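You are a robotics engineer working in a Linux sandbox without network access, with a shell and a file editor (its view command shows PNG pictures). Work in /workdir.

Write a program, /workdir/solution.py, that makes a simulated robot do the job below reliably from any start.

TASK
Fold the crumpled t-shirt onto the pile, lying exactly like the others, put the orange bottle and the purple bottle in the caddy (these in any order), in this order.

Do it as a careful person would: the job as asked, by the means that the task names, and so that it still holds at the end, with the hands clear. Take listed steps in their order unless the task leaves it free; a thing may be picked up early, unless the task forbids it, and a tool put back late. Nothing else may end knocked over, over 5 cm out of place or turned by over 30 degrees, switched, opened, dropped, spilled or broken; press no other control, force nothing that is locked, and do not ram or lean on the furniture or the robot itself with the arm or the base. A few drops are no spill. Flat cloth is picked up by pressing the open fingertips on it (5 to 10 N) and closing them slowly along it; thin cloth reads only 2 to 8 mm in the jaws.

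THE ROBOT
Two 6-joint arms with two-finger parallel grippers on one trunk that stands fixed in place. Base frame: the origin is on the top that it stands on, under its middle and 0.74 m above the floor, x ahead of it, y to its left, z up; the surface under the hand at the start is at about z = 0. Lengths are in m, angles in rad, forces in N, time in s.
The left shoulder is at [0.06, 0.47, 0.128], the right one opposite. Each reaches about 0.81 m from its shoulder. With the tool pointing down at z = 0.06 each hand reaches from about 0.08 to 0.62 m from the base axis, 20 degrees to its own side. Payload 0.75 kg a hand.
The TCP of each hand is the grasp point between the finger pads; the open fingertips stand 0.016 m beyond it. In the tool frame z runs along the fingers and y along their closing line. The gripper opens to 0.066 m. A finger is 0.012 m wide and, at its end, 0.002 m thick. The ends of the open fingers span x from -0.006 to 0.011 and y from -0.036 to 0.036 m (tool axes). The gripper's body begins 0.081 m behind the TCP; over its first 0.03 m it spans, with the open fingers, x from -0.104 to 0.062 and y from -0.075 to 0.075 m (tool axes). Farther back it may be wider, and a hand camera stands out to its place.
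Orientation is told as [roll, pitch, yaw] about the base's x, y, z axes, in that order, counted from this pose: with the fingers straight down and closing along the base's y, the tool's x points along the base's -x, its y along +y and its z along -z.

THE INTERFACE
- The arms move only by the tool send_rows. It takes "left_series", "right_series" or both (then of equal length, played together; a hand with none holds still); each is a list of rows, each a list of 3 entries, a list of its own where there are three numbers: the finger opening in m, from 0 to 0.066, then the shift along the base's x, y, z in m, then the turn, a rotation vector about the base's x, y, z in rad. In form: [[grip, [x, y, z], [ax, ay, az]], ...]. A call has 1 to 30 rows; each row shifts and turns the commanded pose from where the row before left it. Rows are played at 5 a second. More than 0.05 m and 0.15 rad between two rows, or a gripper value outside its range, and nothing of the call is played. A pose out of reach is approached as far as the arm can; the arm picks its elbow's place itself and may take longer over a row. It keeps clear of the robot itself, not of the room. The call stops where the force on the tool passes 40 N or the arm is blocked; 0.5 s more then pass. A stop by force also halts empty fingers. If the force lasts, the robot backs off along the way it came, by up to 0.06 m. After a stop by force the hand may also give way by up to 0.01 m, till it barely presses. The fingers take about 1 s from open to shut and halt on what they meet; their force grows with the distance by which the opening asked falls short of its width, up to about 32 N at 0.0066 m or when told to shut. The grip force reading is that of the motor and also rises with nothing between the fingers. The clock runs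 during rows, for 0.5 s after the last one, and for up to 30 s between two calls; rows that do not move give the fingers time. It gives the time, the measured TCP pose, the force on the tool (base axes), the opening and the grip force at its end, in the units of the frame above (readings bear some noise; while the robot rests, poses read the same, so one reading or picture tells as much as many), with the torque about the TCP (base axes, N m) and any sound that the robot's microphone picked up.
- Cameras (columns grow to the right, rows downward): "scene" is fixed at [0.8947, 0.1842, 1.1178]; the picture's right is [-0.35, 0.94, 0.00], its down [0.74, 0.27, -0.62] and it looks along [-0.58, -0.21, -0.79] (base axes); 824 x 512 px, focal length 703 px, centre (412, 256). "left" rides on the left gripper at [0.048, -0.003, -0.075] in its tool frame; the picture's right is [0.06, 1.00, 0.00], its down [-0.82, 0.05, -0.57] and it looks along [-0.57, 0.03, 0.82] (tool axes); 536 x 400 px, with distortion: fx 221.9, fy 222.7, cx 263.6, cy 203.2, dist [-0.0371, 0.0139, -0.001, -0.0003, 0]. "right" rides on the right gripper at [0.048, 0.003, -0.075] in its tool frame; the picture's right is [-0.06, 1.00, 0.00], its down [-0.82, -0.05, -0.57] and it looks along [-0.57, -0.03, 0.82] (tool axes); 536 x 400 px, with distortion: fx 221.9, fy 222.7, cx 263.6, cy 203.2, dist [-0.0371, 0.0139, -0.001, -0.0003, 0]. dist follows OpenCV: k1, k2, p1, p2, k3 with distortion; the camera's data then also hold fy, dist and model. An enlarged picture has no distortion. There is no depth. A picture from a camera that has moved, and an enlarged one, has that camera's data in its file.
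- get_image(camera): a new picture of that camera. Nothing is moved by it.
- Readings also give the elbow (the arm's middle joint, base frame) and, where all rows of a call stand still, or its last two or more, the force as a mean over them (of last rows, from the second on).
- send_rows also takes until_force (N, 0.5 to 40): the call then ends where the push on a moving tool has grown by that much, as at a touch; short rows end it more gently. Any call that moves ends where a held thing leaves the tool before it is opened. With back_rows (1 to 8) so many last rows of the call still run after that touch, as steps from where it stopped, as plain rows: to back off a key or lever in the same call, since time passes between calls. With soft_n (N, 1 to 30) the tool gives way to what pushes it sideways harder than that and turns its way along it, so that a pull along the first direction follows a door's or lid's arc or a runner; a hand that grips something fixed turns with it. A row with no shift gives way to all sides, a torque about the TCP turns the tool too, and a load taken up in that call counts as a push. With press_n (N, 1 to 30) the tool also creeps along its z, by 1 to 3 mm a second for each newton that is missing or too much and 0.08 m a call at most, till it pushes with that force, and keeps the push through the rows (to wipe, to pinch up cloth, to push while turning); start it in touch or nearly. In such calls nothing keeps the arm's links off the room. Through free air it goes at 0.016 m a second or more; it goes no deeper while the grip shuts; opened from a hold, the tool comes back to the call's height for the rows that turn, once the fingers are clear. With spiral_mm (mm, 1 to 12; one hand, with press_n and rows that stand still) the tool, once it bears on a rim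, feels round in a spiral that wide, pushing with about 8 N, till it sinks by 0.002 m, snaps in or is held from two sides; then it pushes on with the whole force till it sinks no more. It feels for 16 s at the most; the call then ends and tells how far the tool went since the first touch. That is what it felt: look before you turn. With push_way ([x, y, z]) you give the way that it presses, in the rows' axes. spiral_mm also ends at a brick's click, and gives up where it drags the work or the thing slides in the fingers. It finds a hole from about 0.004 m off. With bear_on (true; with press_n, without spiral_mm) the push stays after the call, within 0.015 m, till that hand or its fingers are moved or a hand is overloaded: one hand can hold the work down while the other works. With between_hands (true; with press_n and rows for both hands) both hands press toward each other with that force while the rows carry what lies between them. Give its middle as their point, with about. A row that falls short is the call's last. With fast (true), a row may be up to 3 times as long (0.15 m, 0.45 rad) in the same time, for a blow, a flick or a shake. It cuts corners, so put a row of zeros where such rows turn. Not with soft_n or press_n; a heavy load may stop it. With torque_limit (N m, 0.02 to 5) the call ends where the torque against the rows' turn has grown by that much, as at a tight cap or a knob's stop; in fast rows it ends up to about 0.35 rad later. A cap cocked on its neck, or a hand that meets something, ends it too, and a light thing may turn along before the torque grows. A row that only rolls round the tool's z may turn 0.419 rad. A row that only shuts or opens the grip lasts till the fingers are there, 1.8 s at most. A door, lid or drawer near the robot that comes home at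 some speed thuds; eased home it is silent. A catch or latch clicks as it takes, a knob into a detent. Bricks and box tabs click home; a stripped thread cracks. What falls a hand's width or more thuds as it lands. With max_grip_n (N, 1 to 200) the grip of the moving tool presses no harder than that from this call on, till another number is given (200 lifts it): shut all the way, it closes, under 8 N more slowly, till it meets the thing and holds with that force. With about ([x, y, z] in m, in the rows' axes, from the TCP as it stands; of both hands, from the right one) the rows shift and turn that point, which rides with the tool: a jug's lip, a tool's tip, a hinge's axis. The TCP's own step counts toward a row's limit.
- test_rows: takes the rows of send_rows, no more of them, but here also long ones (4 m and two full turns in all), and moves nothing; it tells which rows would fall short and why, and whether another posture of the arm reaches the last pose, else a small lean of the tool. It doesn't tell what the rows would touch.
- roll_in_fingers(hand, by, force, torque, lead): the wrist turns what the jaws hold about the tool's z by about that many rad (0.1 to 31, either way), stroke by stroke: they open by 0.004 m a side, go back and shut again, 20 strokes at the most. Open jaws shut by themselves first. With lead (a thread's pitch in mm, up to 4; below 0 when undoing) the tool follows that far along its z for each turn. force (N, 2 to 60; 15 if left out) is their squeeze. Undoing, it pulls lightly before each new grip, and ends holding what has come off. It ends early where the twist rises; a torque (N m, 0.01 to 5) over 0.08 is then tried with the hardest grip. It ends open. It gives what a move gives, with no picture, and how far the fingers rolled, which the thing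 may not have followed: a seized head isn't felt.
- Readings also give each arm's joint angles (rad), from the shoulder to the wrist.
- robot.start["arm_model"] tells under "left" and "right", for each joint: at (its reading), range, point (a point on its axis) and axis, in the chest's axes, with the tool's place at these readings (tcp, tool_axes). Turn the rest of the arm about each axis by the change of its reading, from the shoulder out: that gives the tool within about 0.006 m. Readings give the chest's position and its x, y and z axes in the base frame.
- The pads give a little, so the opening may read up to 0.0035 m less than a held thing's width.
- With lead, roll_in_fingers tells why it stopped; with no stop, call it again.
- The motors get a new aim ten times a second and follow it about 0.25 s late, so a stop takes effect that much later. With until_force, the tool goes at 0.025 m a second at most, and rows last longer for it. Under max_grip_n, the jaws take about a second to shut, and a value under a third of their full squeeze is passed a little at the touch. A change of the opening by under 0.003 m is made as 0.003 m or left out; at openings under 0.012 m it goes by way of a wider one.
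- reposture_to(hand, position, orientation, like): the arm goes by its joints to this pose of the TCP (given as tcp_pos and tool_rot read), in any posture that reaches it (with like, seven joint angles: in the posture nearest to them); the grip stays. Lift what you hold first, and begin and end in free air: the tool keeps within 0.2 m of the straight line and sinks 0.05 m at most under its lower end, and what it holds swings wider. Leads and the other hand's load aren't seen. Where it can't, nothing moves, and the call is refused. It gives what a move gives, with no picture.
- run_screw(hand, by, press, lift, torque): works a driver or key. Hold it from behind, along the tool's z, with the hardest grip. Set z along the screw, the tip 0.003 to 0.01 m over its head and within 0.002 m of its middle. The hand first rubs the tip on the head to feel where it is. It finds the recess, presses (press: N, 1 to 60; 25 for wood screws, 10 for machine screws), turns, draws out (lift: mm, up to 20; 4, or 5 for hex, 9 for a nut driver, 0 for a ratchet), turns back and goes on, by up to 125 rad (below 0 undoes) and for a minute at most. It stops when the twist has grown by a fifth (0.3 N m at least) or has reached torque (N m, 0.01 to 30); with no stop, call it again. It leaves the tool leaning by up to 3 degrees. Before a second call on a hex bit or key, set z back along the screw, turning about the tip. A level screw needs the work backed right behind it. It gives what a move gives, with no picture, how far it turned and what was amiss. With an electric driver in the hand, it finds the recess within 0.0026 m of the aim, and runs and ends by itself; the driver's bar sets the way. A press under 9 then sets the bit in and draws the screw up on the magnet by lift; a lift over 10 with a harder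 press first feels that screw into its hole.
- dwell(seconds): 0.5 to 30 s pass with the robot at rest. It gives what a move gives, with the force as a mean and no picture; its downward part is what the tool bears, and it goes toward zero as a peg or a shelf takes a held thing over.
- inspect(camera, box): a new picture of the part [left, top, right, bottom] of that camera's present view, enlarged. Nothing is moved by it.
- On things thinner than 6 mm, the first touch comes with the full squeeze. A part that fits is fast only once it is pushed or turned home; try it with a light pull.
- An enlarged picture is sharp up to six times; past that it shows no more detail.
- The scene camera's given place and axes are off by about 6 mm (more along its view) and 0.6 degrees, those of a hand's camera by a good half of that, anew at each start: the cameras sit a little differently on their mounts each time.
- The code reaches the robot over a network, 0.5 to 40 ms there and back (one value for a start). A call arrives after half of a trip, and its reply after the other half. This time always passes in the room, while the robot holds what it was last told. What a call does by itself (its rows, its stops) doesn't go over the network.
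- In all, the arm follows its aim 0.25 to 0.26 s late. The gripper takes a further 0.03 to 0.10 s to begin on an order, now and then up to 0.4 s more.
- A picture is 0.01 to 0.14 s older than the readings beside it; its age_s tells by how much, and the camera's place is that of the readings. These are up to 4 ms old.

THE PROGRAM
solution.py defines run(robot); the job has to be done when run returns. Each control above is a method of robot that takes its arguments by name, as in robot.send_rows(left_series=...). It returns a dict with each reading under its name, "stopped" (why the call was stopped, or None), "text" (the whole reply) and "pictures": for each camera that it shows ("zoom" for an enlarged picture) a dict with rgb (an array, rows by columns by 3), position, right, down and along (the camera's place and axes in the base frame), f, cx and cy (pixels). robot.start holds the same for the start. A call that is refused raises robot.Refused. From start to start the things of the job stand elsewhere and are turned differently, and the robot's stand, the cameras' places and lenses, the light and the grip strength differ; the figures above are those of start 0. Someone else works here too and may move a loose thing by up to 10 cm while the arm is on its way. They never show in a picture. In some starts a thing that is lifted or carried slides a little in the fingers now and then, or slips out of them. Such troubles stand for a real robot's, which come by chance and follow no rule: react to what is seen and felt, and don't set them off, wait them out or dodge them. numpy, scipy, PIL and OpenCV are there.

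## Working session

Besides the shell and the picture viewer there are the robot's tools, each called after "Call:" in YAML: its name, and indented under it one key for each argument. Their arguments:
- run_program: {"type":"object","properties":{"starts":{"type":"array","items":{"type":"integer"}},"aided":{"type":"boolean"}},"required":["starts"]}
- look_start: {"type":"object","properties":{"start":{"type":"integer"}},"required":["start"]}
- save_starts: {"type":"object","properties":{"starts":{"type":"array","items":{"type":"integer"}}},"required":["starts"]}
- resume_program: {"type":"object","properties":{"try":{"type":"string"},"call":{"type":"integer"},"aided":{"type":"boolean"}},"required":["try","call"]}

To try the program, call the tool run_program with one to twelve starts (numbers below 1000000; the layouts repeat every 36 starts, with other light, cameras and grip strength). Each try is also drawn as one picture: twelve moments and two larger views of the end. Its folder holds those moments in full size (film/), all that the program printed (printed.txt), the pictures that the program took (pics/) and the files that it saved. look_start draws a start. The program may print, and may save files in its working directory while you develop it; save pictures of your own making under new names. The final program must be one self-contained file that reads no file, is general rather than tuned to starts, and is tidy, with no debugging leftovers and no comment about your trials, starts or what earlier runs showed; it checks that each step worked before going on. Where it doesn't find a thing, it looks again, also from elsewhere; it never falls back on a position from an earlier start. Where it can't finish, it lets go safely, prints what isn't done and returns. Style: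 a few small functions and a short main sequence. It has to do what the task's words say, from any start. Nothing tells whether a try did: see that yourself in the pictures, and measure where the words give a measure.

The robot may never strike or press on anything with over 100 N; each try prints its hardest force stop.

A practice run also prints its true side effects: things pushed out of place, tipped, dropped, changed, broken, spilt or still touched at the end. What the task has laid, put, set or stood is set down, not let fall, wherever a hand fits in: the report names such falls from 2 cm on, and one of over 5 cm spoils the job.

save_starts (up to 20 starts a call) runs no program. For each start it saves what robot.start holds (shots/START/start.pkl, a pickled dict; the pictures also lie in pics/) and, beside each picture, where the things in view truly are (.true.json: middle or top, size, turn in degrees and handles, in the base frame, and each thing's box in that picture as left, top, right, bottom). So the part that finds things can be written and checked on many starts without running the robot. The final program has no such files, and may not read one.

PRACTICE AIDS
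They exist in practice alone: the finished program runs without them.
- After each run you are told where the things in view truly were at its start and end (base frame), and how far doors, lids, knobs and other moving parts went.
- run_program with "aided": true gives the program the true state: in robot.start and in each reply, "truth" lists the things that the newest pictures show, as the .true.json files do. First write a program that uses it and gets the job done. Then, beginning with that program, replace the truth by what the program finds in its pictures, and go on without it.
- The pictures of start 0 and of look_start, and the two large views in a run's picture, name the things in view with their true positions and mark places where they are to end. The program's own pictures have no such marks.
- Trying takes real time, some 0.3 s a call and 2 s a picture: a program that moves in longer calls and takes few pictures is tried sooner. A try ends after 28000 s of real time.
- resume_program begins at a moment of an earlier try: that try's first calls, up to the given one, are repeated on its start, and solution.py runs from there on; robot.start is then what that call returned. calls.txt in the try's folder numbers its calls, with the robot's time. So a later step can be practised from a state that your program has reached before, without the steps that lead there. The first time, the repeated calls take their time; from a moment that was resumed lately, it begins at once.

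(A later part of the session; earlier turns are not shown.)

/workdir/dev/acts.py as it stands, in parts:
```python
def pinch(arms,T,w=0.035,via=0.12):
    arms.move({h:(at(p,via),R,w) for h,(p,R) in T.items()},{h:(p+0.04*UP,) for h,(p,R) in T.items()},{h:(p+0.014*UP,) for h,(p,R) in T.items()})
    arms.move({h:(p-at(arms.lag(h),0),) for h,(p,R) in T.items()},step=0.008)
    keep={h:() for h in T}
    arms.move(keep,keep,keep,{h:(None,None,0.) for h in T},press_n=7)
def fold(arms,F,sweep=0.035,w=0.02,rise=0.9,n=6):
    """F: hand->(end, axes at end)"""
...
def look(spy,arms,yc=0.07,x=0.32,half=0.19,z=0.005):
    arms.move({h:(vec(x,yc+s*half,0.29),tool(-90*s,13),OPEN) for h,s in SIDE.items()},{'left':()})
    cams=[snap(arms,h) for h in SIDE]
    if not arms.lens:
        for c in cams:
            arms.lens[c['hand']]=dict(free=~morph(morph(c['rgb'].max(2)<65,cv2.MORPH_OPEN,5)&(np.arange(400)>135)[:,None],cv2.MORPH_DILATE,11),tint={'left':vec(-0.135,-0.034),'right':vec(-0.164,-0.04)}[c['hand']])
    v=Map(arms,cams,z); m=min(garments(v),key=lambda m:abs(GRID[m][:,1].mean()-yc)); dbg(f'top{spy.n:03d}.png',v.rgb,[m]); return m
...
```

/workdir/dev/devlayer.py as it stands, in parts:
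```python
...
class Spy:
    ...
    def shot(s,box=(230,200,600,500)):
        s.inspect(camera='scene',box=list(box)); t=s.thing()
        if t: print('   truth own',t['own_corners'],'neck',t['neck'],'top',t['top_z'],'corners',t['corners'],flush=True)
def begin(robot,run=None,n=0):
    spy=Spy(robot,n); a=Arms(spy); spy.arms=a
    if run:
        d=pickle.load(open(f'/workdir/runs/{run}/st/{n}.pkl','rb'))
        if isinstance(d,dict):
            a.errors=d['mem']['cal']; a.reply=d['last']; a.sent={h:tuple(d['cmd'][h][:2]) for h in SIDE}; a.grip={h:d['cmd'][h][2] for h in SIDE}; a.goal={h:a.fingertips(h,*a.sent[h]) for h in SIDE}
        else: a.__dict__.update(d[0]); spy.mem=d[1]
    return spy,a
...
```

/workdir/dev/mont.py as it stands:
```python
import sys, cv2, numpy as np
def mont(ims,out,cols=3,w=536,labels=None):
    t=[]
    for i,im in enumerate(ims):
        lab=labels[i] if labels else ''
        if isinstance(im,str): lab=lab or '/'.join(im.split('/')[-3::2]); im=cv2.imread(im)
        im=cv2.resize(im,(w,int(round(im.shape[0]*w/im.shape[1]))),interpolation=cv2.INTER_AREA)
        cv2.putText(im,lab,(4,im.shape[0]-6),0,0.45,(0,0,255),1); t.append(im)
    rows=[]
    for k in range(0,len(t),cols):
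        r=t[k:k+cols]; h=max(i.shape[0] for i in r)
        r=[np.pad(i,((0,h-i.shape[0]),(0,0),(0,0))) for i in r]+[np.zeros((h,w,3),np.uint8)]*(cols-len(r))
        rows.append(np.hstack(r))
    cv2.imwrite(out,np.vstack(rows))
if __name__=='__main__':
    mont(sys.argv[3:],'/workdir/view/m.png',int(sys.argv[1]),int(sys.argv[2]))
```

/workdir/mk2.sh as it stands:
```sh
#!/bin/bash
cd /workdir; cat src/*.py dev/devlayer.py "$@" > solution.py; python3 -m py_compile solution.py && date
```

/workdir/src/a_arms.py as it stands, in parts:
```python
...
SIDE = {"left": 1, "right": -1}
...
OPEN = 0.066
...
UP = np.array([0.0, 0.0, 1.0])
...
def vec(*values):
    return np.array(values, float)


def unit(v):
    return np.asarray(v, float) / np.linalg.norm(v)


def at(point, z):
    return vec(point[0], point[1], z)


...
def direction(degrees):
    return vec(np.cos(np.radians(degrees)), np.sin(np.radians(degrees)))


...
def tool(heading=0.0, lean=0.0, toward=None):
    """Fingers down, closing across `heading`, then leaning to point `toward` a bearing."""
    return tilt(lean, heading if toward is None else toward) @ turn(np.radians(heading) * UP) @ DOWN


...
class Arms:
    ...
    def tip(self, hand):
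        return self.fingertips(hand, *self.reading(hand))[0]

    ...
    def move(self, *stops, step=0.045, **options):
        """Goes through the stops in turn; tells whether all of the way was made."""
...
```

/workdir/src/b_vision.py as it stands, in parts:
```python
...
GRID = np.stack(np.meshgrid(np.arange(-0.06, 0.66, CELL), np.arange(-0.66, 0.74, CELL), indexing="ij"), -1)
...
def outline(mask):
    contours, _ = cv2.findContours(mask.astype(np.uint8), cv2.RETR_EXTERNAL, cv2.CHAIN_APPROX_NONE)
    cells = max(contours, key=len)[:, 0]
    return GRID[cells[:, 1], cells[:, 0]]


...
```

View /workdir/view/m.png

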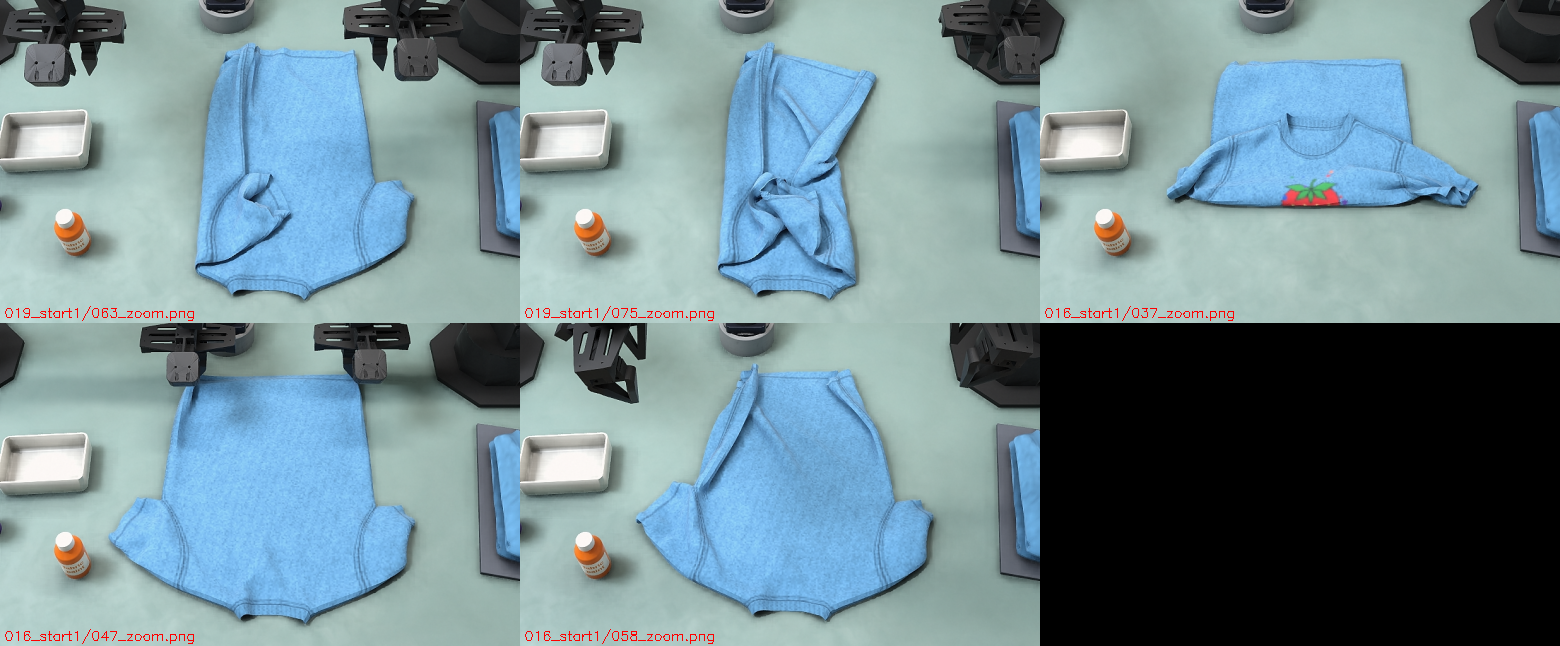

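```bash
cd /workdir; cat >> dev/acts.py <<'EOF'
def lift_off(arms,hands=SIDE,w=0.03):
    arms.move({h:(None,None,w) for h in hands},{h:(arms.goal[h][0]+0.1*UP,) for h in hands})
def halve2(spy,arms,m,short=0.02):
    o=outline(m); T={}; F={}; tip=o[:,0].max(); yc=o[o[:,0]>tip-0.08][:,1]; yc=(yc.min()+yc.max())/2
    for h,s in SIDE.items():
        d=unit([-1,s]); c=o[(o@d).argmax()]; p=at(vec(c[0]+0.012,c[1]-s*0.016),0.007); T[h]=(p,tool(-90*s,24))
    half=(T['left'][0][1]-T['right'][0][1])/2
    F={h:(vec(tip-short-0.01,yc+s*half,0.02),T[h][1]) for h,s in SIDE.items()}
    print('[ corners',T['left'][0],T['right'][0],tip,yc)
    pinch(arms,T,w=0.04); fold(arms,F,n=8,sweep=0.025,rise=0.8)
def flip2(spy,arms,m,centre,a,z0,L=0.21,half=0.06,lean=30,bite=0.015):
    o=outline(m); yc=(np.percentile(o[:,1],5)+np.percentile(o[:,1],95))/2
    grips={h:vec(o[abs(o[:,1]-yc-s*half)<0.006][:,0].max()-bite,yc+s*half) for h,s in SIDE.items()}
    print('[ grips',grips,o[:,0].min(),o[:,0].max(),np.percentile(o[:,1],[5,95]))
    pinch(arms,{h:(at(p,0.007),tool(-90*SIDE[h],lean)) for h,p in grips.items()},w=0.05); spy.shot((330,300,560,480))
    P={h:arms.tip(h) for h in SIDE}
    arms.move(*[{h:(at(P[h][:2]-vec(dx,0),z),) for h in SIDE} for dx,z in((0.015,0.07),(0.06,0.17),(0.13,0.25),(0.15,L+z0+0.07))],step=0.03); spy.shot((250,130,620,450))
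    u,v=direction(a),direction(a+90)
    def st(s,z): return {h:(at(centre+u*(L*s-0.1)+v*half*k,z0+L*z),tool(a-90*k,lean)) for h,k in SIDE.items()}
    arms.move(st(1.1,1.25),st(1.1,1.25),st(1.1,1.25),step=0.03)
    arms.move(*[st(s,z) for s,z in((1.1,1.08),(0.95,0.95),(0.7,0.7),(0.4,0.42))],step=0.025); spy.shot((330,150,700,450))
    arms.move(*[st(s,z) for s,z in((0.15,0.2),(0,0.07))],step=0.025)
    P={h:arms.goal[h][0] for h in SIDE}; u=at(-u,0)
    arms.move({h:(None,None,0.025) for h in SIDE},{h:(P[h]+u*0.03,) for h in SIDE},step=0.012)
    arms.move({h:(P[h]+u*0.03+0.08*UP,) for h in SIDE})
EOF
cat > dev/e19.py <<'EOF'
def run(robot):
    spy,arms=begin(robot,'016_start1',36); yc=0.075
    lift_off(arms)
    arms.move({'left':(vec(0.35,0.27,0.13),tool(0)),'right':(vec(0.14,0.0,0.13),tool(90,20))})
    pinch(arms,{'left':(vec(0.41,0.262,0.004),tool(0)),'right':(vec(0.105,0.212,0.004),tool(90,31))},w=0.032)
    fold(arms,{'left':(vec(0.405,0.082,0.015),tool(0)),'right':(vec(0.105,0.103,0.012),tool(90,40))},sweep=0.025)
    arms.move({'left':(vec(0.35,0.2,0.15),),'right':(vec(0.25,-0.2,0.15),tool(0))}); spy.shot()
    arms.move({'left':(vec(0.15,0.1,0.13),tool(-90,20))})
    pinch(arms,{'left':(vec(0.105,-0.052,0.004),tool(-90,31)),'right':(vec(0.392,-0.147,0.003),tool(0))},w=0.032)
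    fold(arms,{'left':(vec(0.105,0.05,0.012),tool(-90,40)),'right':(vec(0.388,0.084,0.02),tool(0))},sweep=0.025)
    arms.move({'left':(vec(0.15,0.25,0.2),),'right':(vec(0.35,-0.1,0.2),)})
    m=look(spy,arms,half=0.17); spy.shot()
    halve2(spy,arms,m)
    m=look(spy,arms,x=0.36,half=0.15,z=0.012); spy.shot()
    flip2(spy,arms,m,vec(0.30,0.21),-10,0.)
    m=look(spy,arms,yc=0.16,x=0.3,half=0.16,z=0.012); spy.shot((380,240,680,460))
EOF
./mk2.sh dev/acts.py dev/e19.py
```

```text
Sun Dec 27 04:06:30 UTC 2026
```

Call:
resume_program:
  try: "016_start1"
  call: 36
  aided: true

```text
start 1: the program ran to its end; ended at 141 s after 51 calls; force stops 0; side effects: none; picture: runs/024_start1/film.png
truly, at the start (base frame, m): painting t-shirt middle [0.272, 0.044, 0.032], its own corners (two of the hem, then the upper outer ends) [[0.349, 0.064, 0.001], [0.279, 0.042, 0.001], [0.205, 0.133, 0.001], [0.341, -0.021, 0.001]], the middle of its top edge [0.185, 0.051, 0.005], 20% lying open; orange bottle middle [0.444, -0.199, 0.044], turned 108.0 degrees; paint caddy top [0.286, -0.271, 0.004], turned -86.0 degrees; purple bottle middle [0.389, -0.338, 0.044], turned -79.0 degrees; folded t-shirt middle [0.35, 0.497, 0.039], turned 80.0 degrees; folded t-shirt middle [0.342, 0.503, 0.018], turned 79.0 degrees; shirt board middle [0.345, 0.495, 0.004], turned 79.0 degrees; caddy middle [0.286, -0.271, 0.02], turned -86.0 degrees
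truly, at the end (base frame, m): painting t-shirt middle [0.253, 0.249, 0.02], its own corners (two of the hem, then the upper outer ends) [[0.172, 0.203, 0.03], [0.153, 0.282, 0.04], [0.256, 0.26, 0.005], [0.261, 0.224, 0.011]], the middle of its top edge [0.199, 0.276, 0.028], 23% lying open; orange bottle middle [0.444, -0.199, 0.044], turned 108.0 degrees; paint caddy top [0.286, -0.271, 0.004], turned -86.0 degrees; purple bottle middle [0.389, -0.338, 0.044], turned -79.0 degrees; folded t-shirt middle [0.35, 0.497, 0.039], turned 80.0 degrees; folded t-shirt middle [0.342, 0.503, 0.018], turned 79.0 degrees; shirt board middle [0.345, 0.495, 0.004], turned 79.0 degrees; caddy middle [0.286, -0.271, 0.02], turned -86.0 degrees
corners [[0.513, 0.015, 0.018], [0.47, 0.168, 0.014], [0.303, 0.16, 0.033], [0.309, -0.009, 0.021]]
[ grips {'left': array([0.489, 0.133]), 'right': array([0.499, 0.013])} 0.3040000000000003 0.5200000000000005 [-0.02   0.166]
[72] flip2.pinch t=121.4 w=338 | l [480 127  22] e[-9 -6  1] F[ 0 -2  2] g0.0493 | r [495  22  27] e[-4  9  6] F[1 1 1] g0.05 
[73] flip2.pinch t=122.5 w=352 | l [484 129  11] e[-14 -10   4] F[-5  2  8] g0.0497 | r [497  16  12] e[-7 13  5] F[2 2 3] g0.05 
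[74] flip2.pinch t=125.5 w=389 | l [488 126  11] e[-10 -12   4] F[-4  2 10] g0.0043 | r [497  25  10] e[-6 21  3] F[-6 -7  8] g0.0047 
   truth own [[0.504, 0.053, 0.012], [0.491, 0.118, 0.013], [0.416, 0.121, 0.024], [0.415, 0.102, 0.019]] neck [0.505, 0.083, 0.002] top 0.058 corners [[0.494, 0.158, 0.007], [0.334, 0.168, 0.033], [0.334, -0.003, 0.022], [0.484, -0.013, 0.005]]
[76] run.flip2 t=128.8 w=432 | l [332 117 263] e[ -6 -10 -17] F[ 1  0 -3] g0.0043 | r [348  46 252] e[  1  22 -28] F[ 0  1 -3] g0.004 
   truth own [[0.361, 0.063, 0.25], [0.336, 0.105, 0.264], [0.298, 0.119, 0.178], [0.304, 0.105, 0.168]] neck [0.348, 0.108, 0.231] top 0.282 corners [[0.398, 0.054, 0.128], [0.301, 0.189, 0.119], [0.268, 0.174, 0.136], [0.308, 0.01, 0.228]]
[78] run.flip2 t=131.0 w=459 | l [431 239 255] e[-8 -7 -7] F[-4  2 -3] g0.0043 | r [417 146 248] e[ -2  18 -14] F[-6 -9 -2] g0.004 
[79] run.flip2 t=133.7 w=492 | l [287 264  83] e[-7 -8 -5] F[ 4  0 -1] g0.0043 | r [271 172  82] e[-3 18 -6] F[0 3 1] g0.004 
   truth own [[0.286, 0.187, 0.081], [0.288, 0.252, 0.086], [0.317, 0.241, 0.006], [0.322, 0.204, 0.01]] neck [0.299, 0.258, 0.067] top 0.103 corners [[0.413, 0.155, 0.026], [0.374, 0.316, 0.006], [0.266, 0.297, 0.047], [0.23, 0.167, 0.035]]
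[81] run.flip2 t=135.3 w=512 | l [208 277  16] e[-4 -9  2] F[4 0 5] g0.0043 | r [193 187  16] e[ 2 19  1] F[2 1 5] g0.004 
[82] run.flip2 t=137.7 w=534 | l [177 283  14] e[-5 -9 -1] F[ 3 -1  2] g0.0256 | r [164 191  11] e[ 3 18 -4] F[0 0 4] g0.0252 
[83] run.flip2 t=138.7 w=541 | l [172 285  88] e[-10  -7  -7] F[ 0  0 -1] g0.0252 | r [159 187  61] e[ -2  14 -34] F[ 0  1 -1] g0.0252 
[84] run.look t=140.8 w=547 | l [290 311 284] e[-10  -9  -6] F[-3  1 -4] g0.0659 | r [300  20 277] e[  0  20 -13] F[-3 -6 -4] g0.0659 
   truth own [[0.172, 0.203, 0.03], [0.153, 0.282, 0.04], [0.256, 0.26, 0.005], [0.261, 0.224, 0.011]] neck [0.199, 0.276, 0.028] top 0.068 corners [[0.34, 0.168, 0.017], [0.311, 0.339, 0.011], [0.147, 0.299, 0.03], [0.165, 0.163, 0.02]]
```

```bash
cd /workdir; grep '^\[' runs/024_start1/printed.txt | head -34 | cut -c1-200; python3 dev/mont.py 3 520 $(ls runs/024_start1/pics/*_zoom.png | tail -7 | sed '6d')
```

```text
[37] run.lift_off t=51.1 w=7 | l [109 229 101] e[ -1   4 -11] F[ 0  0 -3] g0.0295 | r [108 -61  93] e[ -2  -6 -19] F[ 0  1 -2] g0.0299 
[38] <module>.run t=54.2 w=10 | l [346 272 122] e[-4  2 -8] F[-4  2 -1] g0.0295 | r [138  -5 113] e[ -2  -5 -17] F[ 0  1 -1] g0.0299 
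[39] run.pinch t=56.4 w=14 | l [408 262  14] e[-2  0 -4] F[ 0 -2  2] g0.0328 | r [105 209   9] e[ 0 -3 -9] F[-1  2  2] g0.0328 
[40] run.pinch t=57.5 w=19 | l [412 260   5] e[ 0 -3  1] F[-1  0 11] g0.0317 | r [106 215   8] e[1 1 4] F[-1 -9 11] g0.0328 
[41] run.pinch t=63.7 w=53 | l [412 259   5] e[-1 -3  1] F[0 0 9] g0.004 | r [113 215   8] e[8 0 4] F[ 1 -4 11] g0.0036 
[42] run.fold t=66.6 w=69 | l [401  86  21] e[-4  4 -6] F[-3  3  0] g0.0022 | r [103 102  12] e[ -2  -1 -12] F[0 5 3] g0.0036 
[43] run.fold t=67.8 w=78 | l [405  82  14] e[-4  4 -8] F[-5  4  0] g0.0202 | r [102 102  13] e[ -5  -2 -11] F[0 4 1] g0.0194 
[44] run.fold t=68.7 w=83 | l [406  66  14] e[-2 13 -8] F[-4  4  0] g0.0202 | r [102  95  12] e[ -3  16 -12] F[1 6 2] g0.0194 {'right hand out of reach, approached as far as the arm can': "row 2 (row 
[45] run.fold t=69.9 w=89 | l [409  51 100] e[ 1 -2 -1] F[-4  6 -1] g0.0202 | r [105  74  89] e[  0  -5 -14] F[ 0  1 -4] g0.0194 
[46] <module>.run t=73.0 w=96 | l [352 194 146] e[ 2 -6 -4] F[ 4 -3  0] g0.0202 | r [ 250 -203  148] e[ 0 -3 -2] F[ 0  1 -3] g0.0194 
[48] <module>.run t=76.2 w=100 | l [153  97 128] e[ 3 -3 -2] F[ 2 -4  0] g0.0202 
[49] run.pinch t=78.2 w=104 | l [107 -55  23] e[ 2 -3  5] F[1 0 1] g0.0317 | r [ 393 -148   26] e[ 1 -1  9] F[0 1 1] g0.0317 
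[50] run.pinch t=79.1 w=109 | l [107 -53  11] e[ 4 -4  7] F[1 0 4] g0.0317 | r [ 393 -148   12] e[ 2 -2  9] F[2 1 3] g0.0317 
[51] run.pinch t=85.3 w=151 | l [109 -56  10] e[ 6 -7  6] F[1 4 8] g0.0032 | r [ 394 -146    3] e[3 0 0] F[2 1 9] g0.0022 
[52] run.fold t=89.4 w=177 | l [105  43  27] e[ 0 -7  3] F[0 0 2] g0.0025 | r [391  78  24] e[ 3 -6 -8] F[-3 -4  1] g0.0022 
[53] run.fold t=90.6 w=188 | l [107  49  13] e[ 1 -8  3] F[-1 -1  2] g0.0202 | r [388  86  22] e[ 3 -4 -6] F[0 0 2] g0.0202 
[54] run.fold t=91.7 w=197 | l [106  72  12] e[  1 -10   2] F[ 0 -5  4] g0.0202 | r [388 110  20] e[ 3 -5 -8] F[0 0 2] g0.0202 
[55] run.fold t=93.2 w=204 | l [104  81  79] e[  0  -1 -11] F[-1  0 -2] g0.0205 | r [388 111  80] e[  4  -4 -27] F[ 6 11  1] g0.0202 
[56] <module>.run t=94.9 w=206 | l [151 244 193] e[ 1 -6 -7] F[ 0  0 -3] g0.0205 | r [354 -96 185] e[  4   4 -15] F[3 5 1] g0.0202 
[57] run.look t=98.3 w=210 | l [320 232 287] e[ 0 -8 -3] F[-4  2 -3] g0.0659 | r [323 -98 274] e[  3   2 -16] F[-1  0 -3] g0.0659 
[ corners [0.108 0.13  0.007] [0.096 0.032 0.007] 0.5100000000000005 0.07300000000000062
[61] halve2.pinch t=101.1 w=217 | l [118 131  22] e[10  1  1] F[ 1 22  5] g0.0403 | r [104  21  20] e[  8 -11  -1] F[  0 -21  -1] g0.0403 {'right hand out of reach, approached as far as the arm can': 
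[62] halve2.pinch t=101.8 w=222 | l [114 130  18] e[16  1 11] F[ 1 26  6] g0.0403 | r [101  20  17] e[ 13 -23  10] F[  0 -24  -2] g0.0403 {'right hand out of reach, approached as far as the arm can': 
[63] halve2.pinch t=108.0 w=261 | l [112 131  17] e[14  3 10] F[ 1 21  3] g0.004 | r [100  21  15] e[ 12 -22   8] F[ -1 -26  -1] g0.0029 
[64] halve2.fold t=113.4 w=291 | l [475 125  29] e[-5  3 -3] F[-1  5  1] g0.0036 | r [476  32  33] e[-4  8  1] F[-6 -7  1] g0.0029 
[65] halve2.fold t=114.7 w=299 | l [476 122  17] e[-9  3 -6] F[-4  5  1] g0.0198 | r [479  26  20] e[-5 10  1] F[-7 -8  0] g0.0198 
[66] halve2.fold t=115.9 w=308 | l [497 114  18] e[-13  -4  -5] F[-6  2  0] g0.0198 | r [499  27  18] e[-9 10 -1] F[-7 -7  1] g0.0198 
[67] halve2.fold t=116.8 w=314 | l [498 114  82] e[-12  -5 -21] F[ 1  0 -1] g0.0198 | r [500  28  76] e[ -9  12 -23] F[ 1  1 -2] g0.0198 
[68] run.look t=118.8 w=326 | l [355 212 281] e[-5 -8 -9] F[ 2 -1  0] g0.0659 | r [360 -63 280] e[  0  17 -10] F[ 1  2 -1] g0.0655 
[ grips {'left': array([0.489, 0.133]), 'right': array([0.499, 0.013])} 0.3040000000000003 0.5200000000000005 [-0.02   0.166]
[72] flip2.pinch t=121.4 w=338 | l [480 127  22] e[-9 -6  1] F[ 0 -2  2] g0.0493 | r [495  22  27] e[-4  9  6] F[1 1 1] g0.05 
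[73] flip2.pinch t=122.5 w=352 | l [484 129  11] e[-14 -10   4] F[-5  2  8] g0.0497 | r [497  16  12] e[-7 13  5] F[2 2 3] g0.05 
[74] flip2.pinch t=125.5 w=389 | l [488 126  11] e[-10 -12   4] F[-4  2 10] g0.0043 | r [497  25  10] e[-6 21  3] F[-6 -7  8] g0.0047 
[76] run.flip2 t=128.8 w=432 | l [332 117 263] e[ -6 -10 -17] F[ 1  0 -3] g0.0043 | r [348  46 252] e[  1  22 -28] F[ 0  1 -3] g0.004 
```

View /workdir/view/m.png

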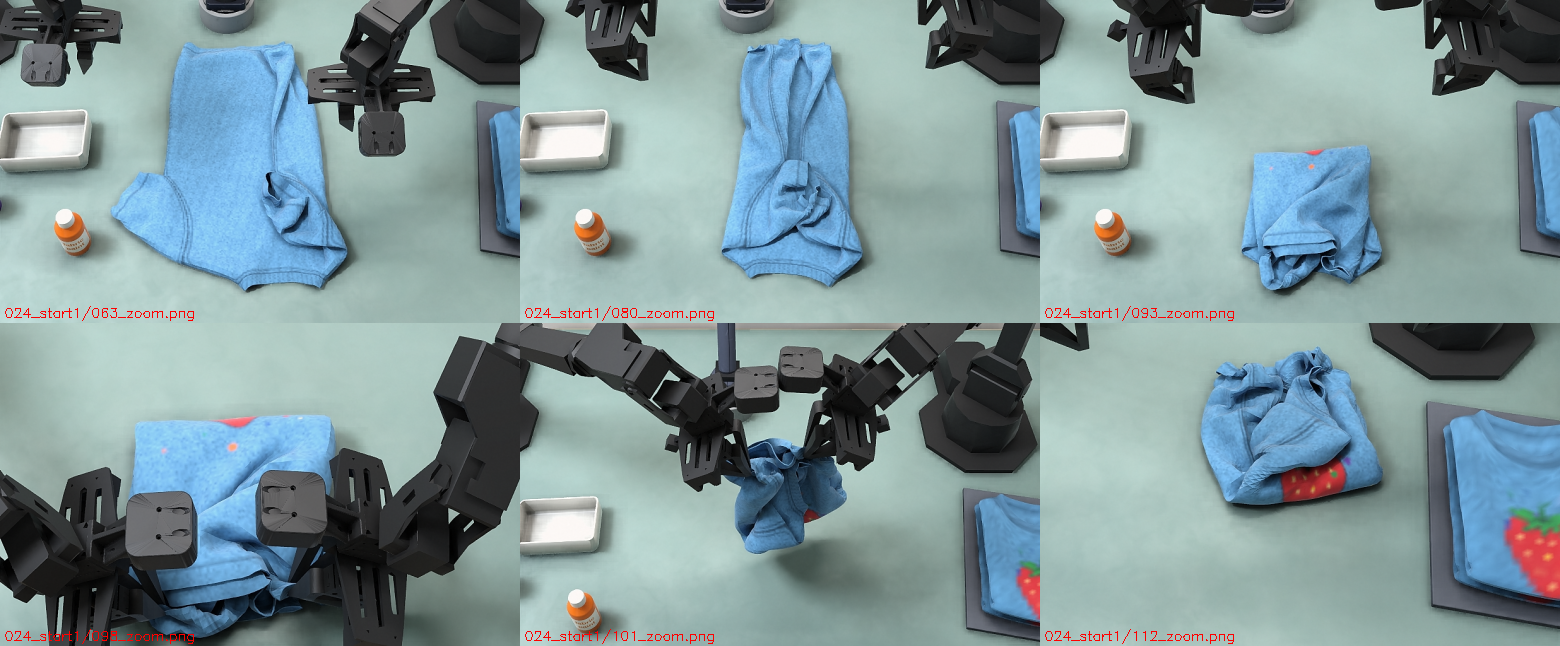

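```bash
cd /workdir; grep -o "{'right hand out.*" runs/024_start1/printed.txt | cut -c1-700; python3 - <<'EOF'
import pickle,numpy as np
np.set_printoptions(precision=3,suppress=True)
for n in (43,44,45,61,62,63,72):
    d,_=pickle.load(open(f'/workdir/runs/024_start1/st/{n}.pkl','rb'))
    r=d['reply']; print(n,r['right_joint angles'],r['left_joint angles'],r['right_tcp_pos'],d['sent']['right'][0])
d,_=pickle.load(open(f'/workdir/runs/024_start1/st/44.pkl','rb')); print(d['reply']['text'][:1800])
s=pickle.load(open('/workdir/shots/1/start.pkl','rb')); m=s['arm_model']['right']; print(m)
EOF
```

```text
{'right hand out of reach, approached as far as the arm can': "row 2 (row 2: the arm would meet the robot's body; short by 0.008 m and 0.0 rad)"}
{'right hand out of reach, approached as far as the arm can': "row 10 (row 10: the arm would meet the robot's body; short by 0.008 m and 0.0 rad)"}
{'right hand out of reach, approached as far as the arm can': "row 1 (row 1: the arm would meet the robot's body; short by 0.006 m and 0.0 rad)"}
43 [1.473, 0.51, 0.0, 1.719, 0.344, 0.208, -0.417] [0.822, 0.684, 0.0, 1.204, 0.061, 1.295, 0.787] [0.101, 0.0951, 0.0271] [0.105 0.097 0.038]
44 [1.471, 0.492, 0.0, 1.754, 0.382, 0.19, -0.459] [0.84, 0.728, 0.0, 1.122, 0.061, 1.328, 0.806] [0.1014, 0.0879, 0.0266] [0.104 0.072 0.038]
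45 [1.47, 0.302, 0.0, 1.749, 0.145, 0.405, -0.211] [0.852, 0.735, 0.0, 0.82, 0.065, 1.62, 0.817] [0.1036, 0.0673, 0.1044] [0.103 0.072 0.118]
61 [1.477, 0.363, 0.0, 1.805, 0.037, 0.559, -0.115] [1.316, -0.047, 0.0, 2.396, 0.311, 0.435, -0.496] [0.1021, 0.0193, 0.0364] [0.094 0.03  0.037]
62 [1.482, 0.368, 0.0, 1.806, 0.038, 0.557, -0.122] [1.333, -0.037, 0.0, 2.409, 0.3, 0.405, -0.466] [0.0995, 0.0183, 0.0328] [0.086 0.041 0.023]
63 [1.485, 0.372, 0.0, 1.806, 0.035, 0.553, -0.117] [1.34, -0.037, 0.0, 2.41, 0.297, 0.405, -0.454] [0.0984, 0.019, 0.0316] [0.1   0.018 0.033]
72 [0.721, 0.965, 0.0, 0.742, 0.459, 1.077, -0.981] [0.48, 0.588, 0.0, 1.452, 0.658, 0.965, -1.456] [0.497, 0.0176, 0.0404] [0.501 0.009 0.035]
time_s: 68.7
left_tcp_pos: [0.4019, 0.0714, 0.03]
left_tool_rot: [-0.012, 0.068, -0.017]
left_ft_force: [-4.3, 4.5, 0.1]
left_moment: [-0.02, -0.05, 0.02]
left_gripper_width: 0.0202
left_grip_force: 0.0
left_joint angles: [0.84, 0.728, 0.0, 1.122, 0.061, 1.328, 0.806]
left_elbow: [0.2231, 0.2878, 0.3121]
right_tcp_pos: [0.1014, 0.0879, 0.0266]
right_tool_rot: [-0.002, -0.721, 1.583]
right_ft_force: [0.8, 6.1, 2.3]
right_moment: [-0.1, -0.02, 0.09]
right_gripper_width: 0.0194
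right_grip_force: 0.1
right_joint angles: [1.471, 0.492, 0.0, 1.754, 0.382, 0.19, -0.459]
right_elbow: [0.0788, -0.2769, 0.3641]
right hand out of reach, approached as far as the arm can: row 2 (row 2: the arm would meet the robot's body; short by 0.008 m and 0.0 rad)
left joints allow a turn about the tool's z of: [3.84, -2.094]
right joints allow a turn about the tool's z of: [2.443, 0.0]
chest position: [-0.0001, 0.0001, 0.1282]
chest axes: [[1.0, 0.0, 0.0], [0.0, 1.0, 0.0], [0.0, 0.0, 1.0]]
{'at': [0.50684, -0.16144, 0.0, 1.38195, -0.00017, 1.93522, 0.50562], 'range': [[-3.05433, 3.05433], [-1.81514, 1.22173], [0.0, 0.0], [0.03491, 3.10669], [-3.05433, 3.05433], [-1.8326, 2.19911], [-3.05433, 3.05433]], 'point': [[0.06, -0.47, -0.048], [0.06, -0.47, 0.0], [0.06, -0.47, 0.0], [0.0692, -0.4649, 0.3057], [0.2334, -0.3737, 0.3743], [0.3156, -0.3281, 0.4087], [0.3143, -0.3288, 0.3039]], 'axis': [[0.0, 0.0, 1.0], [-0.4855, 0.8743, 0.0], [0.0, 0.0, 0.0], [-0.4855, 0.8743, 0.0], [0.8212, 0.456, 0.3432], [-0.4854, 0.8743, -0.0001], [-0.0122, -0.0069, -0.9999]], 'slides': [False, False, False, False, False, False, False], 'tcp': [0.3132, -0.3295, 0.2089], 'tool_axes': [[-0.9999, -0.0003, 0.0114], [-0.0004, 1.0, -0.0069], [-0.0114, -0.0069, -0.9999]]}
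```

```bash
cd /workdir; cat >> dev/acts.py <<'EOF'
def flip3(spy,arms,grips,centre,a,z0,L=0.19,lean=24,w=0.06,end=-0.085):
    half=(grips['left'][1]-grips['right'][1])/2
    pinch(arms,{h:(at(p,0.007),tool(-90*SIDE[h],lean)) for h,p in grips.items()},w=w); spy.shot((330,300,560,480))
    P={h:arms.tip(h) for h in SIDE}
    arms.move(*[{h:(at(P[h][:2]-vec(dx,0),z),) for h in SIDE} for dx,z in((0.015,0.07),(0.06,0.17),(0.13,0.25),(0.15,L+z0+0.07))],step=0.03); spy.shot((250,130,620,450))
    u,v=direction(a),direction(a+90)
    def st(s,z): return {h:(at(centre+u*(L*s+end)+v*half*k,z0+L*z),tool(a-90*k,lean)) for h,k in SIDE.items()}
    arms.move(st(1.1,1.25),st(1.1,1.25),st(1.1,1.25),step=0.03)
    arms.move(*[st(s,z) for s,z in((1.1,1.08),(0.95,0.95),(0.7,0.7),(0.4,0.42))],step=0.025); spy.shot((330,150,700,450))
    arms.move(*[st(s,z) for s,z in((0.15,0.2),(0,0.08))],step=0.025); spy.shot((380,200,680,420))
    P={h:arms.goal[h][0] for h in SIDE}; u=at(-u,0)
    arms.move({h:(None,None,0.025) for h in SIDE},{h:(P[h]+u*0.035,) for h in SIDE},step=0.012)
    arms.move({h:(P[h]+u*0.035+0.08*UP,) for h in SIDE})
EOF
cat > dev/e20.py <<'EOF'
def run(robot):
    spy,arms=begin(robot,'021_start1',69)
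    flip3(spy,arms,{'left':vec(0.483,0.153),'right':vec(0.485,-0.002)},vec(0.30,0.18),-10,0.)
    m=look(spy,arms,yc=0.16,x=0.3,half=0.16,z=0.012); spy.shot((380,240,680,460))
EOF
./mk2.sh dev/acts.py dev/e20.py
```

```text
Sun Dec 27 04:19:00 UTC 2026
```

Call:
resume_program:
  try: "021_start1"
  call: 69
  aided: true

```text
start 1: the program ran to its end; ended at 131 s after 17 calls; force stops 0; side effects: none; picture: runs/025_start1/film.png
truly, at the start (base frame, m): painting t-shirt middle [0.272, 0.044, 0.032], its own corners (two of the hem, then the upper outer ends) [[0.349, 0.064, 0.001], [0.279, 0.042, 0.001], [0.205, 0.133, 0.001], [0.341, -0.021, 0.001]], the middle of its top edge [0.185, 0.051, 0.005], 20% lying open; orange bottle middle [0.444, -0.199, 0.044], turned 108.0 degrees; paint caddy top [0.286, -0.271, 0.004], turned -86.0 degrees; purple bottle middle [0.389, -0.338, 0.044], turned -79.0 degrees; folded t-shirt middle [0.35, 0.497, 0.039], turned 80.0 degrees; folded t-shirt middle [0.342, 0.503, 0.018], turned 79.0 degrees; shirt board middle [0.345, 0.495, 0.004], turned 79.0 degrees; caddy middle [0.286, -0.271, 0.02], turned -86.0 degrees
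truly, at the end (base frame, m): painting t-shirt middle [0.278, 0.156, 0.018], its own corners (two of the hem, then the upper outer ends) [[0.162, 0.071, 0.014], [0.179, 0.274, 0.019], [0.326, 0.12, 0.014], [0.302, 0.128, 0.052]], the middle of its top edge [0.25, 0.041, 0.005], 35% lying open; orange bottle middle [0.444, -0.199, 0.044], turned 108.0 degrees; paint caddy top [0.286, -0.271, 0.004], turned -86.0 degrees; purple bottle middle [0.389, -0.338, 0.044], turned -79.0 degrees; folded t-shirt middle [0.35, 0.497, 0.039], turned 80.0 degrees; folded t-shirt middle [0.342, 0.503, 0.018], turned 79.0 degrees; shirt board middle [0.345, 0.495, 0.004], turned 79.0 degrees; caddy middle [0.286, -0.271, 0.02], turned -86.0 degrees
inch t=108.9 w=4 | l [479 153  15] e[-4  0 -6] F[1 0 1] g0.0598 | r [482  -4  12] e[-3 -2 -9] F[1 2 4] g0.0616 
[71] flip3.pinch t=109.8 w=10 | l [483 150  11] e[-4 -3  4] F[-6  4 16] g0.0605 | r [485   0   9] e[-3  0  2] F[-6 -6 14] g0.0619 
[72] flip3.pinch t=115.9 w=56 | l [485 153  10] e[-2  0  3] F[-2  0  9] g0.0065 | r [482   1   9] e[-5  2  2] F[-7 -6 10] g0.004 
   truth own [[0.485, -0.027, 0.016], [0.482, 0.154, 0.022], [0.415, 0.096, 0.012], [0.409, 0.113, 0.017]] neck [0.527, 0.064, 0.002] top 0.038 corners [[0.524, 0.144, 0.009], [0.323, 0.179, 0.009], [0.324, -0.012, 0.006], [0.502, -0.028, 0.009]]
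[74] run.flip3 t=119.0 w=82 | l [336 153 250] e[  1   0 -10] F[ 4 -3  1] g0.004 | r [334   3 239] e[  2   2 -21] F[6 8 2] g0.004 
   truth own [[0.335, -0.028, 0.246], [0.333, 0.152, 0.26], [0.354, 0.029, 0.08], [0.378, 0.044, 0.111]] neck [0.381, -0.037, 0.164] top 0.27 corners [[0.431, -0.029, 0.095], [0.328, 0.182, 0.248], [0.254, 0.013, 0.1], [0.398, -0.072, 0.122]]
[76] run.flip3 t=121.0 w=94 | l [432 237 230] e[-3  3 -8] F[-5  1 -3] g0.004 | r [404  80 222] e[ -5  -3 -16] F[-2 -3 -1] g0.004 
[77] run.flip3 t=123.7 w=112 | l [303 261  74] e[-2  3 -6] F[ 3 -2 -1] g0.004 | r [275  99  53] e[ -3  -6 -27] F[ 4 10 -1] g0.004 
   truth own [[0.267, 0.071, 0.059], [0.299, 0.26, 0.085], [0.406, 0.099, 0.012], [0.397, 0.098, 0.035]] neck [0.348, 0.042, 0.041] top 0.095 corners [[0.409, 0.232, 0.012], [0.297, 0.291, 0.073], [0.268, 0.068, 0.047], [0.434, 0.002, 0.031]]
[79] run.flip3 t=125.5 w=128 | l [229 274  13] e[-1  3 -2] F[ 3 -1  1] g0.004 | r [210 114   9] e[ 7 -5 -7] F[3 4 8] g0.004 
   truth own [[0.201, 0.085, 0.015], [0.225, 0.273, 0.024], [0.349, 0.117, 0.014], [0.323, 0.124, 0.054]] neck [0.274, 0.062, 0.023] top 0.067 corners [[0.376, 0.034, 0.024], [0.363, 0.239, 0.004], [0.223, 0.304, 0.012], [0.201, 0.085, 0.012]]
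[81] run.flip3 t=128.0 w=147 | l [194 280  12] e[-2  3 -3] F[ 4 -1 -1] g0.0248 | r [178 121   8] e[10 -4 -7] F[3 7 8] g0.0252 
[82] run.flip3 t=128.9 w=153 | l [191 281  88] e[-4  4 -7] F[ 0  1 -1] g0.0248 | r [167 116  64] e[ -1  -9 -31] F[ 1  0 -2] g0.0248 
[83] run.look t=130.8 w=157 | l [296 321 284] e[-4  1 -6] F[-2  0 -2] g0.0659 | r [300  -3 275] e[  0  -3 -15] F[-3 -5 -4] g0.0659 
   truth own [[0.162, 0.071, 0.014], [0.179, 0.274, 0.019], [0.326, 0.12, 0.014], [0.302, 0.128, 0.052]] neck [0.25, 0.041, 0.005] top 0.066 corners [[0.345, 0.241, 0.003], [0.184, 0.316, 0.006], [0.162, 0.071, 0.014], [0.334, 0.009, 0.009]]
```

```bash
cd /workdir; R=$(ls -d runs/* | tail -1); python3 dev/mont.py 3 520 $(ls $R/pics/*_zoom.png | tail -5) runs/021_start1/top068.png
```

```text
(no output)
```

View /workdir/view/m.png

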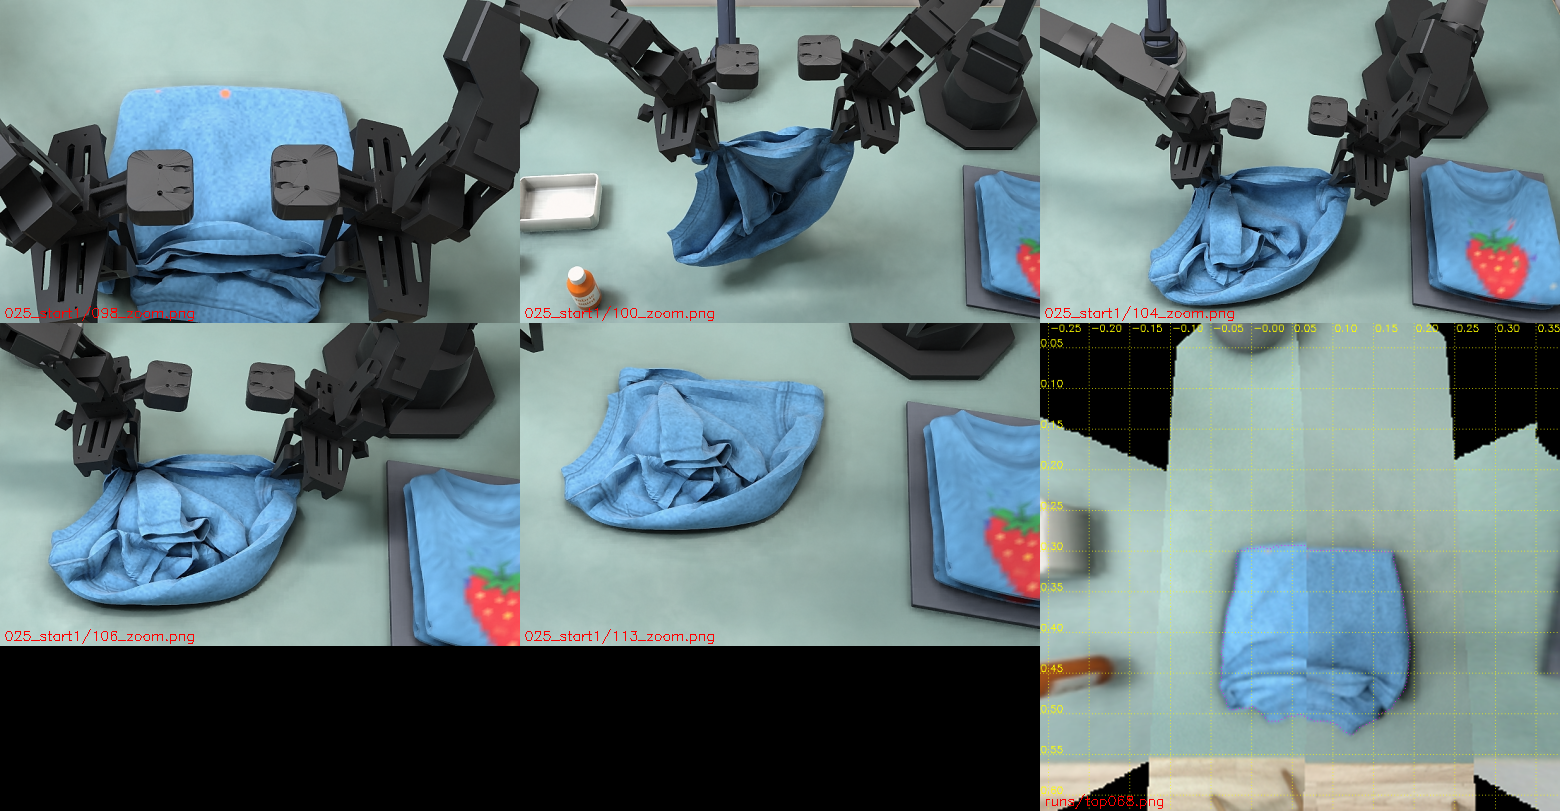

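```bash
cd /workdir; cat >> dev/acts.py <<'EOF'
def drag(spy,arms,m,a=-10,pc=vec(0.35,0.497),high=0.125,along=0.0):
    o=outline(m); c=GRID[m].mean(0); xs=np.percentile(o[:,0],[3,97]); xm=xs.mean()+along; edge=o[abs(o[:,0]-xm)<0.015][:,1].max(); print('[ package',c,xs,np.percentile(o[:,1],[5,95]),edge)
    u,v=direction(a),direction(a+90); p=vec(xm,edge-0.012)
    arms.move({'right':(vec(0.25,-0.2,0.2),tool(30))})
    pinch(arms,{'left':(at(p,0.008),tool(0,10,-90))},w=0.05); spy.shot((300,200,600,420))
    end=pc+v*(0.0945-0.025)+u*along
    arms.move({'left':(at(p+vec(0.01,0.01),0.03),)},{'left':(at(end-v*0.30+u*0.02,0.035),tool(a-10,15,a-100))},{'left':(at(end-v*0.25+u*0.015,0.07),)},{'left':(at(end-v*0.2,high),tool(a,15,a-90))},step=0.02); spy.shot((450,200,820,470))
    arms.move({'left':(at(end-v*0.09,high-0.01),)},step=0.015); spy.shot((500,220,820,470))
    arms.move({'left':(at(end-v*0.03,0.09),)},{'left':(at(end,0.07),)},step=0.015); spy.shot((500,220,820,470))
    p=arms.goal['left'][0]; e=at(v,0)
    arms.move({'left':(None,None,0.035)},{'left':(p+e*0.02+0.01*UP,)},{'left':(p+e*0.03+0.08*UP,)},step=0.02)
    arms.move({'left':(vec(0.32,0.49,0.3),tool(0),OPEN)}); spy.shot((600,260,800,470))
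EOF
cat > dev/e21.py <<'EOF'
def run(robot):
    spy,arms=begin(robot,'021_start1',58); yc=0.073
    R=tool(-90,35)
    pinch(arms,{'left':(vec(0.503,yc,0.004),tool(-90,10))},w=0.04)
    arms.move(*[{'left':(vec(x,yc,z),tool(-90,l))} for x,z,l in((0.50,0.05,10),(0.46,0.10,10),(0.39,0.125,15))],step=0.025); spy.shot((300,230,600,470))
    arms.move(*[{'left':(vec(x,yc,z),tool(-90,l))} for x,z,l in((0.28,0.115,25),(0.18,0.075,35),(0.115,0.025,35))],step=0.025); spy.shot((300,200,600,420))
    arms.move({'left':(None,None,0.025)},{'left':(vec(0.09,yc,0.022),)},{'left':(vec(0.09,yc+0.03,0.1),)},step=0.015)
    m=look(spy,arms,x=0.25,half=0.17,z=0.012); spy.shot((300,200,600,420))
    drag(spy,arms,m)
EOF
./mk2.sh dev/acts.py dev/e21.py
```

```text
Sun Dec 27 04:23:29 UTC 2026
```

Call:
resume_program:
  try: "021_start1"
  call: 58
  aided: true

```text
start 1: the program ran to its end; ended at 122 s after 26 calls; force stops 1, the hardest at 46 N; side effects: none; picture: runs/026_start1/film.png
truly, at the start (base frame, m): painting t-shirt middle [0.272, 0.044, 0.032], its own corners (two of the hem, then the upper outer ends) [[0.349, 0.064, 0.001], [0.279, 0.042, 0.001], [0.205, 0.133, 0.001], [0.341, -0.021, 0.001]], the middle of its top edge [0.185, 0.051, 0.005], 20% lying open; orange bottle middle [0.444, -0.199, 0.044], turned 108.0 degrees; paint caddy top [0.286, -0.271, 0.004], turned -86.0 degrees; purple bottle middle [0.389, -0.338, 0.044], turned -79.0 degrees; folded t-shirt middle [0.35, 0.497, 0.039], turned 80.0 degrees; folded t-shirt middle [0.342, 0.503, 0.018], turned 79.0 degrees; shirt board middle [0.345, 0.495, 0.004], turned 79.0 degrees; caddy middle [0.286, -0.271, 0.02], turned -86.0 degrees
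truly, at the end (base frame, m): painting t-shirt middle [0.339, 0.45, 0.054], its own corners (two of the hem, then the upper outer ends) [[0.2, 0.377, 0.002], [0.279, 0.528, 0.063], [0.364, 0.461, 0.069], [0.381, 0.458, 0.057]], the middle of its top edge [0.235, 0.479, 0.059], 31% lying open; orange bottle middle [0.444, -0.199, 0.044], turned 108.0 degrees; paint caddy top [0.286, -0.271, 0.004], turned -86.0 degrees; purple bottle middle [0.389, -0.338, 0.044], turned -79.0 degrees; caddy middle [0.286, -0.271, 0.02], turned -86.0 degrees; folded t-shirt middle [0.35, 0.497, 0.039], turned 80.0 degrees; folded t-shirt middle [0.342, 0.503, 0.018], turned 79.0 degrees; shirt board middle [0.345, 0.495, 0.004], turned 79.0 degrees
71] run.drag t=102.8 w=83 | r [ 248 -199  193] e[-2  1 -7] F[3 4 2] g0.0659 
[72] drag.pinch t=106.6 w=86 | l [192 175  24] e[0 1 2] F[0 0 2] g0.0493 
[73] drag.pinch t=107.5 w=91 | l [192 174   9] e[0 1 1] F[ 1 -1  2] g0.0493 
[74] drag.pinch t=109.1 w=99 | l [193 181   4] e[ 1  8 -4] F[ 3 -5  2] g0.0263 {'stopped': 'stopped in row 4 (left hand): the force on the tool passed its limit at 46 N (the readings are from after the stop); the commanded pose is now the measured one', 'stops so far': '1, the hardest at 46 N', 'stopped in row 4 (left hand)': 'the force on the tool passed its limit at 46 N (the readings are from after the stop); the commanded pose is now the measured one'}
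   truth own [[0.092, -0.038, 0.002], [0.117, 0.141, 0.016], [0.228, 0.097, 0.019], [0.245, 0.097, 0.007]] neck [0.113, 0.085, 0.017] top 0.062 corners [[0.282, -0.02, 0.017], [0.291, 0.166, 0.015], [0.093, 0.19, 0.009], [0.081, -0.043, 0.013]]
[76] run.drag t=113.4 w=129 | l [323 367 119] e[-5 -1 -6] F[ 0  0 -2] g0.0036 {'stops so far': '1, the hardest at 46 N'}
   truth own [[0.177, 0.247, 0.002], [0.247, 0.364, 0.08], [0.34, 0.318, 0.043], [0.357, 0.325, 0.032]] neck [0.231, 0.346, 0.03] top 0.145 corners [[0.41, 0.357, 0.084], [0.246, 0.414, 0.075], [0.165, 0.246, 0.013], [0.368, 0.21, 0.023]]
[78] run.drag t=115.6 w=142 | l [342 474 115] e[-4 -3  0] F[-4 -2  0] g0.0036 {'stops so far': '1, the hardest at 46 N'}
   truth own [[0.194, 0.321, 0.002], [0.264, 0.449, 0.087], [0.355, 0.392, 0.055], [0.372, 0.398, 0.046]] neck [0.238, 0.409, 0.048] top 0.141 corners [[0.427, 0.439, 0.089], [0.262, 0.506, 0.075], [0.182, 0.32, 0.013], [0.387, 0.287, 0.019]]
[80] run.drag t=117.8 w=160 | l [358 561  70] e[-4 -4  0] F[-4 -3  0] g0.0036 {'stops so far': '1, the hardest at 46 N'}
   truth own [[0.2, 0.377, 0.002], [0.279, 0.527, 0.063], [0.364, 0.461, 0.069], [0.381, 0.458, 0.057]] neck [0.235, 0.48, 0.059] top 0.097 corners [[0.446, 0.51, 0.062], [0.252, 0.577, 0.059], [0.19, 0.373, 0.013], [0.391, 0.346, 0.016]]
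[82] run.drag t=120.2 w=174 | l [366 592 142] e[-2 -2 -8] F[ 1  0 -3] g0.0346 {'stops so far': '1, the hardest at 46 N'}
[83] run.drag t=121.7 w=175 | l [322 490 296] e[ 2  0 -4] F[-1  0 -2] g0.0659 {'stops so far': '1, the hardest at 46 N'}
   truth own [[0.2, 0.377, 0.002], [0.279, 0.528, 0.063], [0.364, 0.461, 0.069], [0.381, 0.458, 0.057]] neck [0.235, 0.479, 0.059] top 0.094 corners [[0.445, 0.51, 0.061], [0.259, 0.582, 0.061], [0.19, 0.372, 0.013], [0.391, 0.346, 0.015]]
```

```bash
cd /workdir; R=$(ls -d runs/* | tail -1); python3 dev/mont.py 4 400 $(ls $R/pics/*_zoom.png | tail -8)
```

```text
(no output)
```

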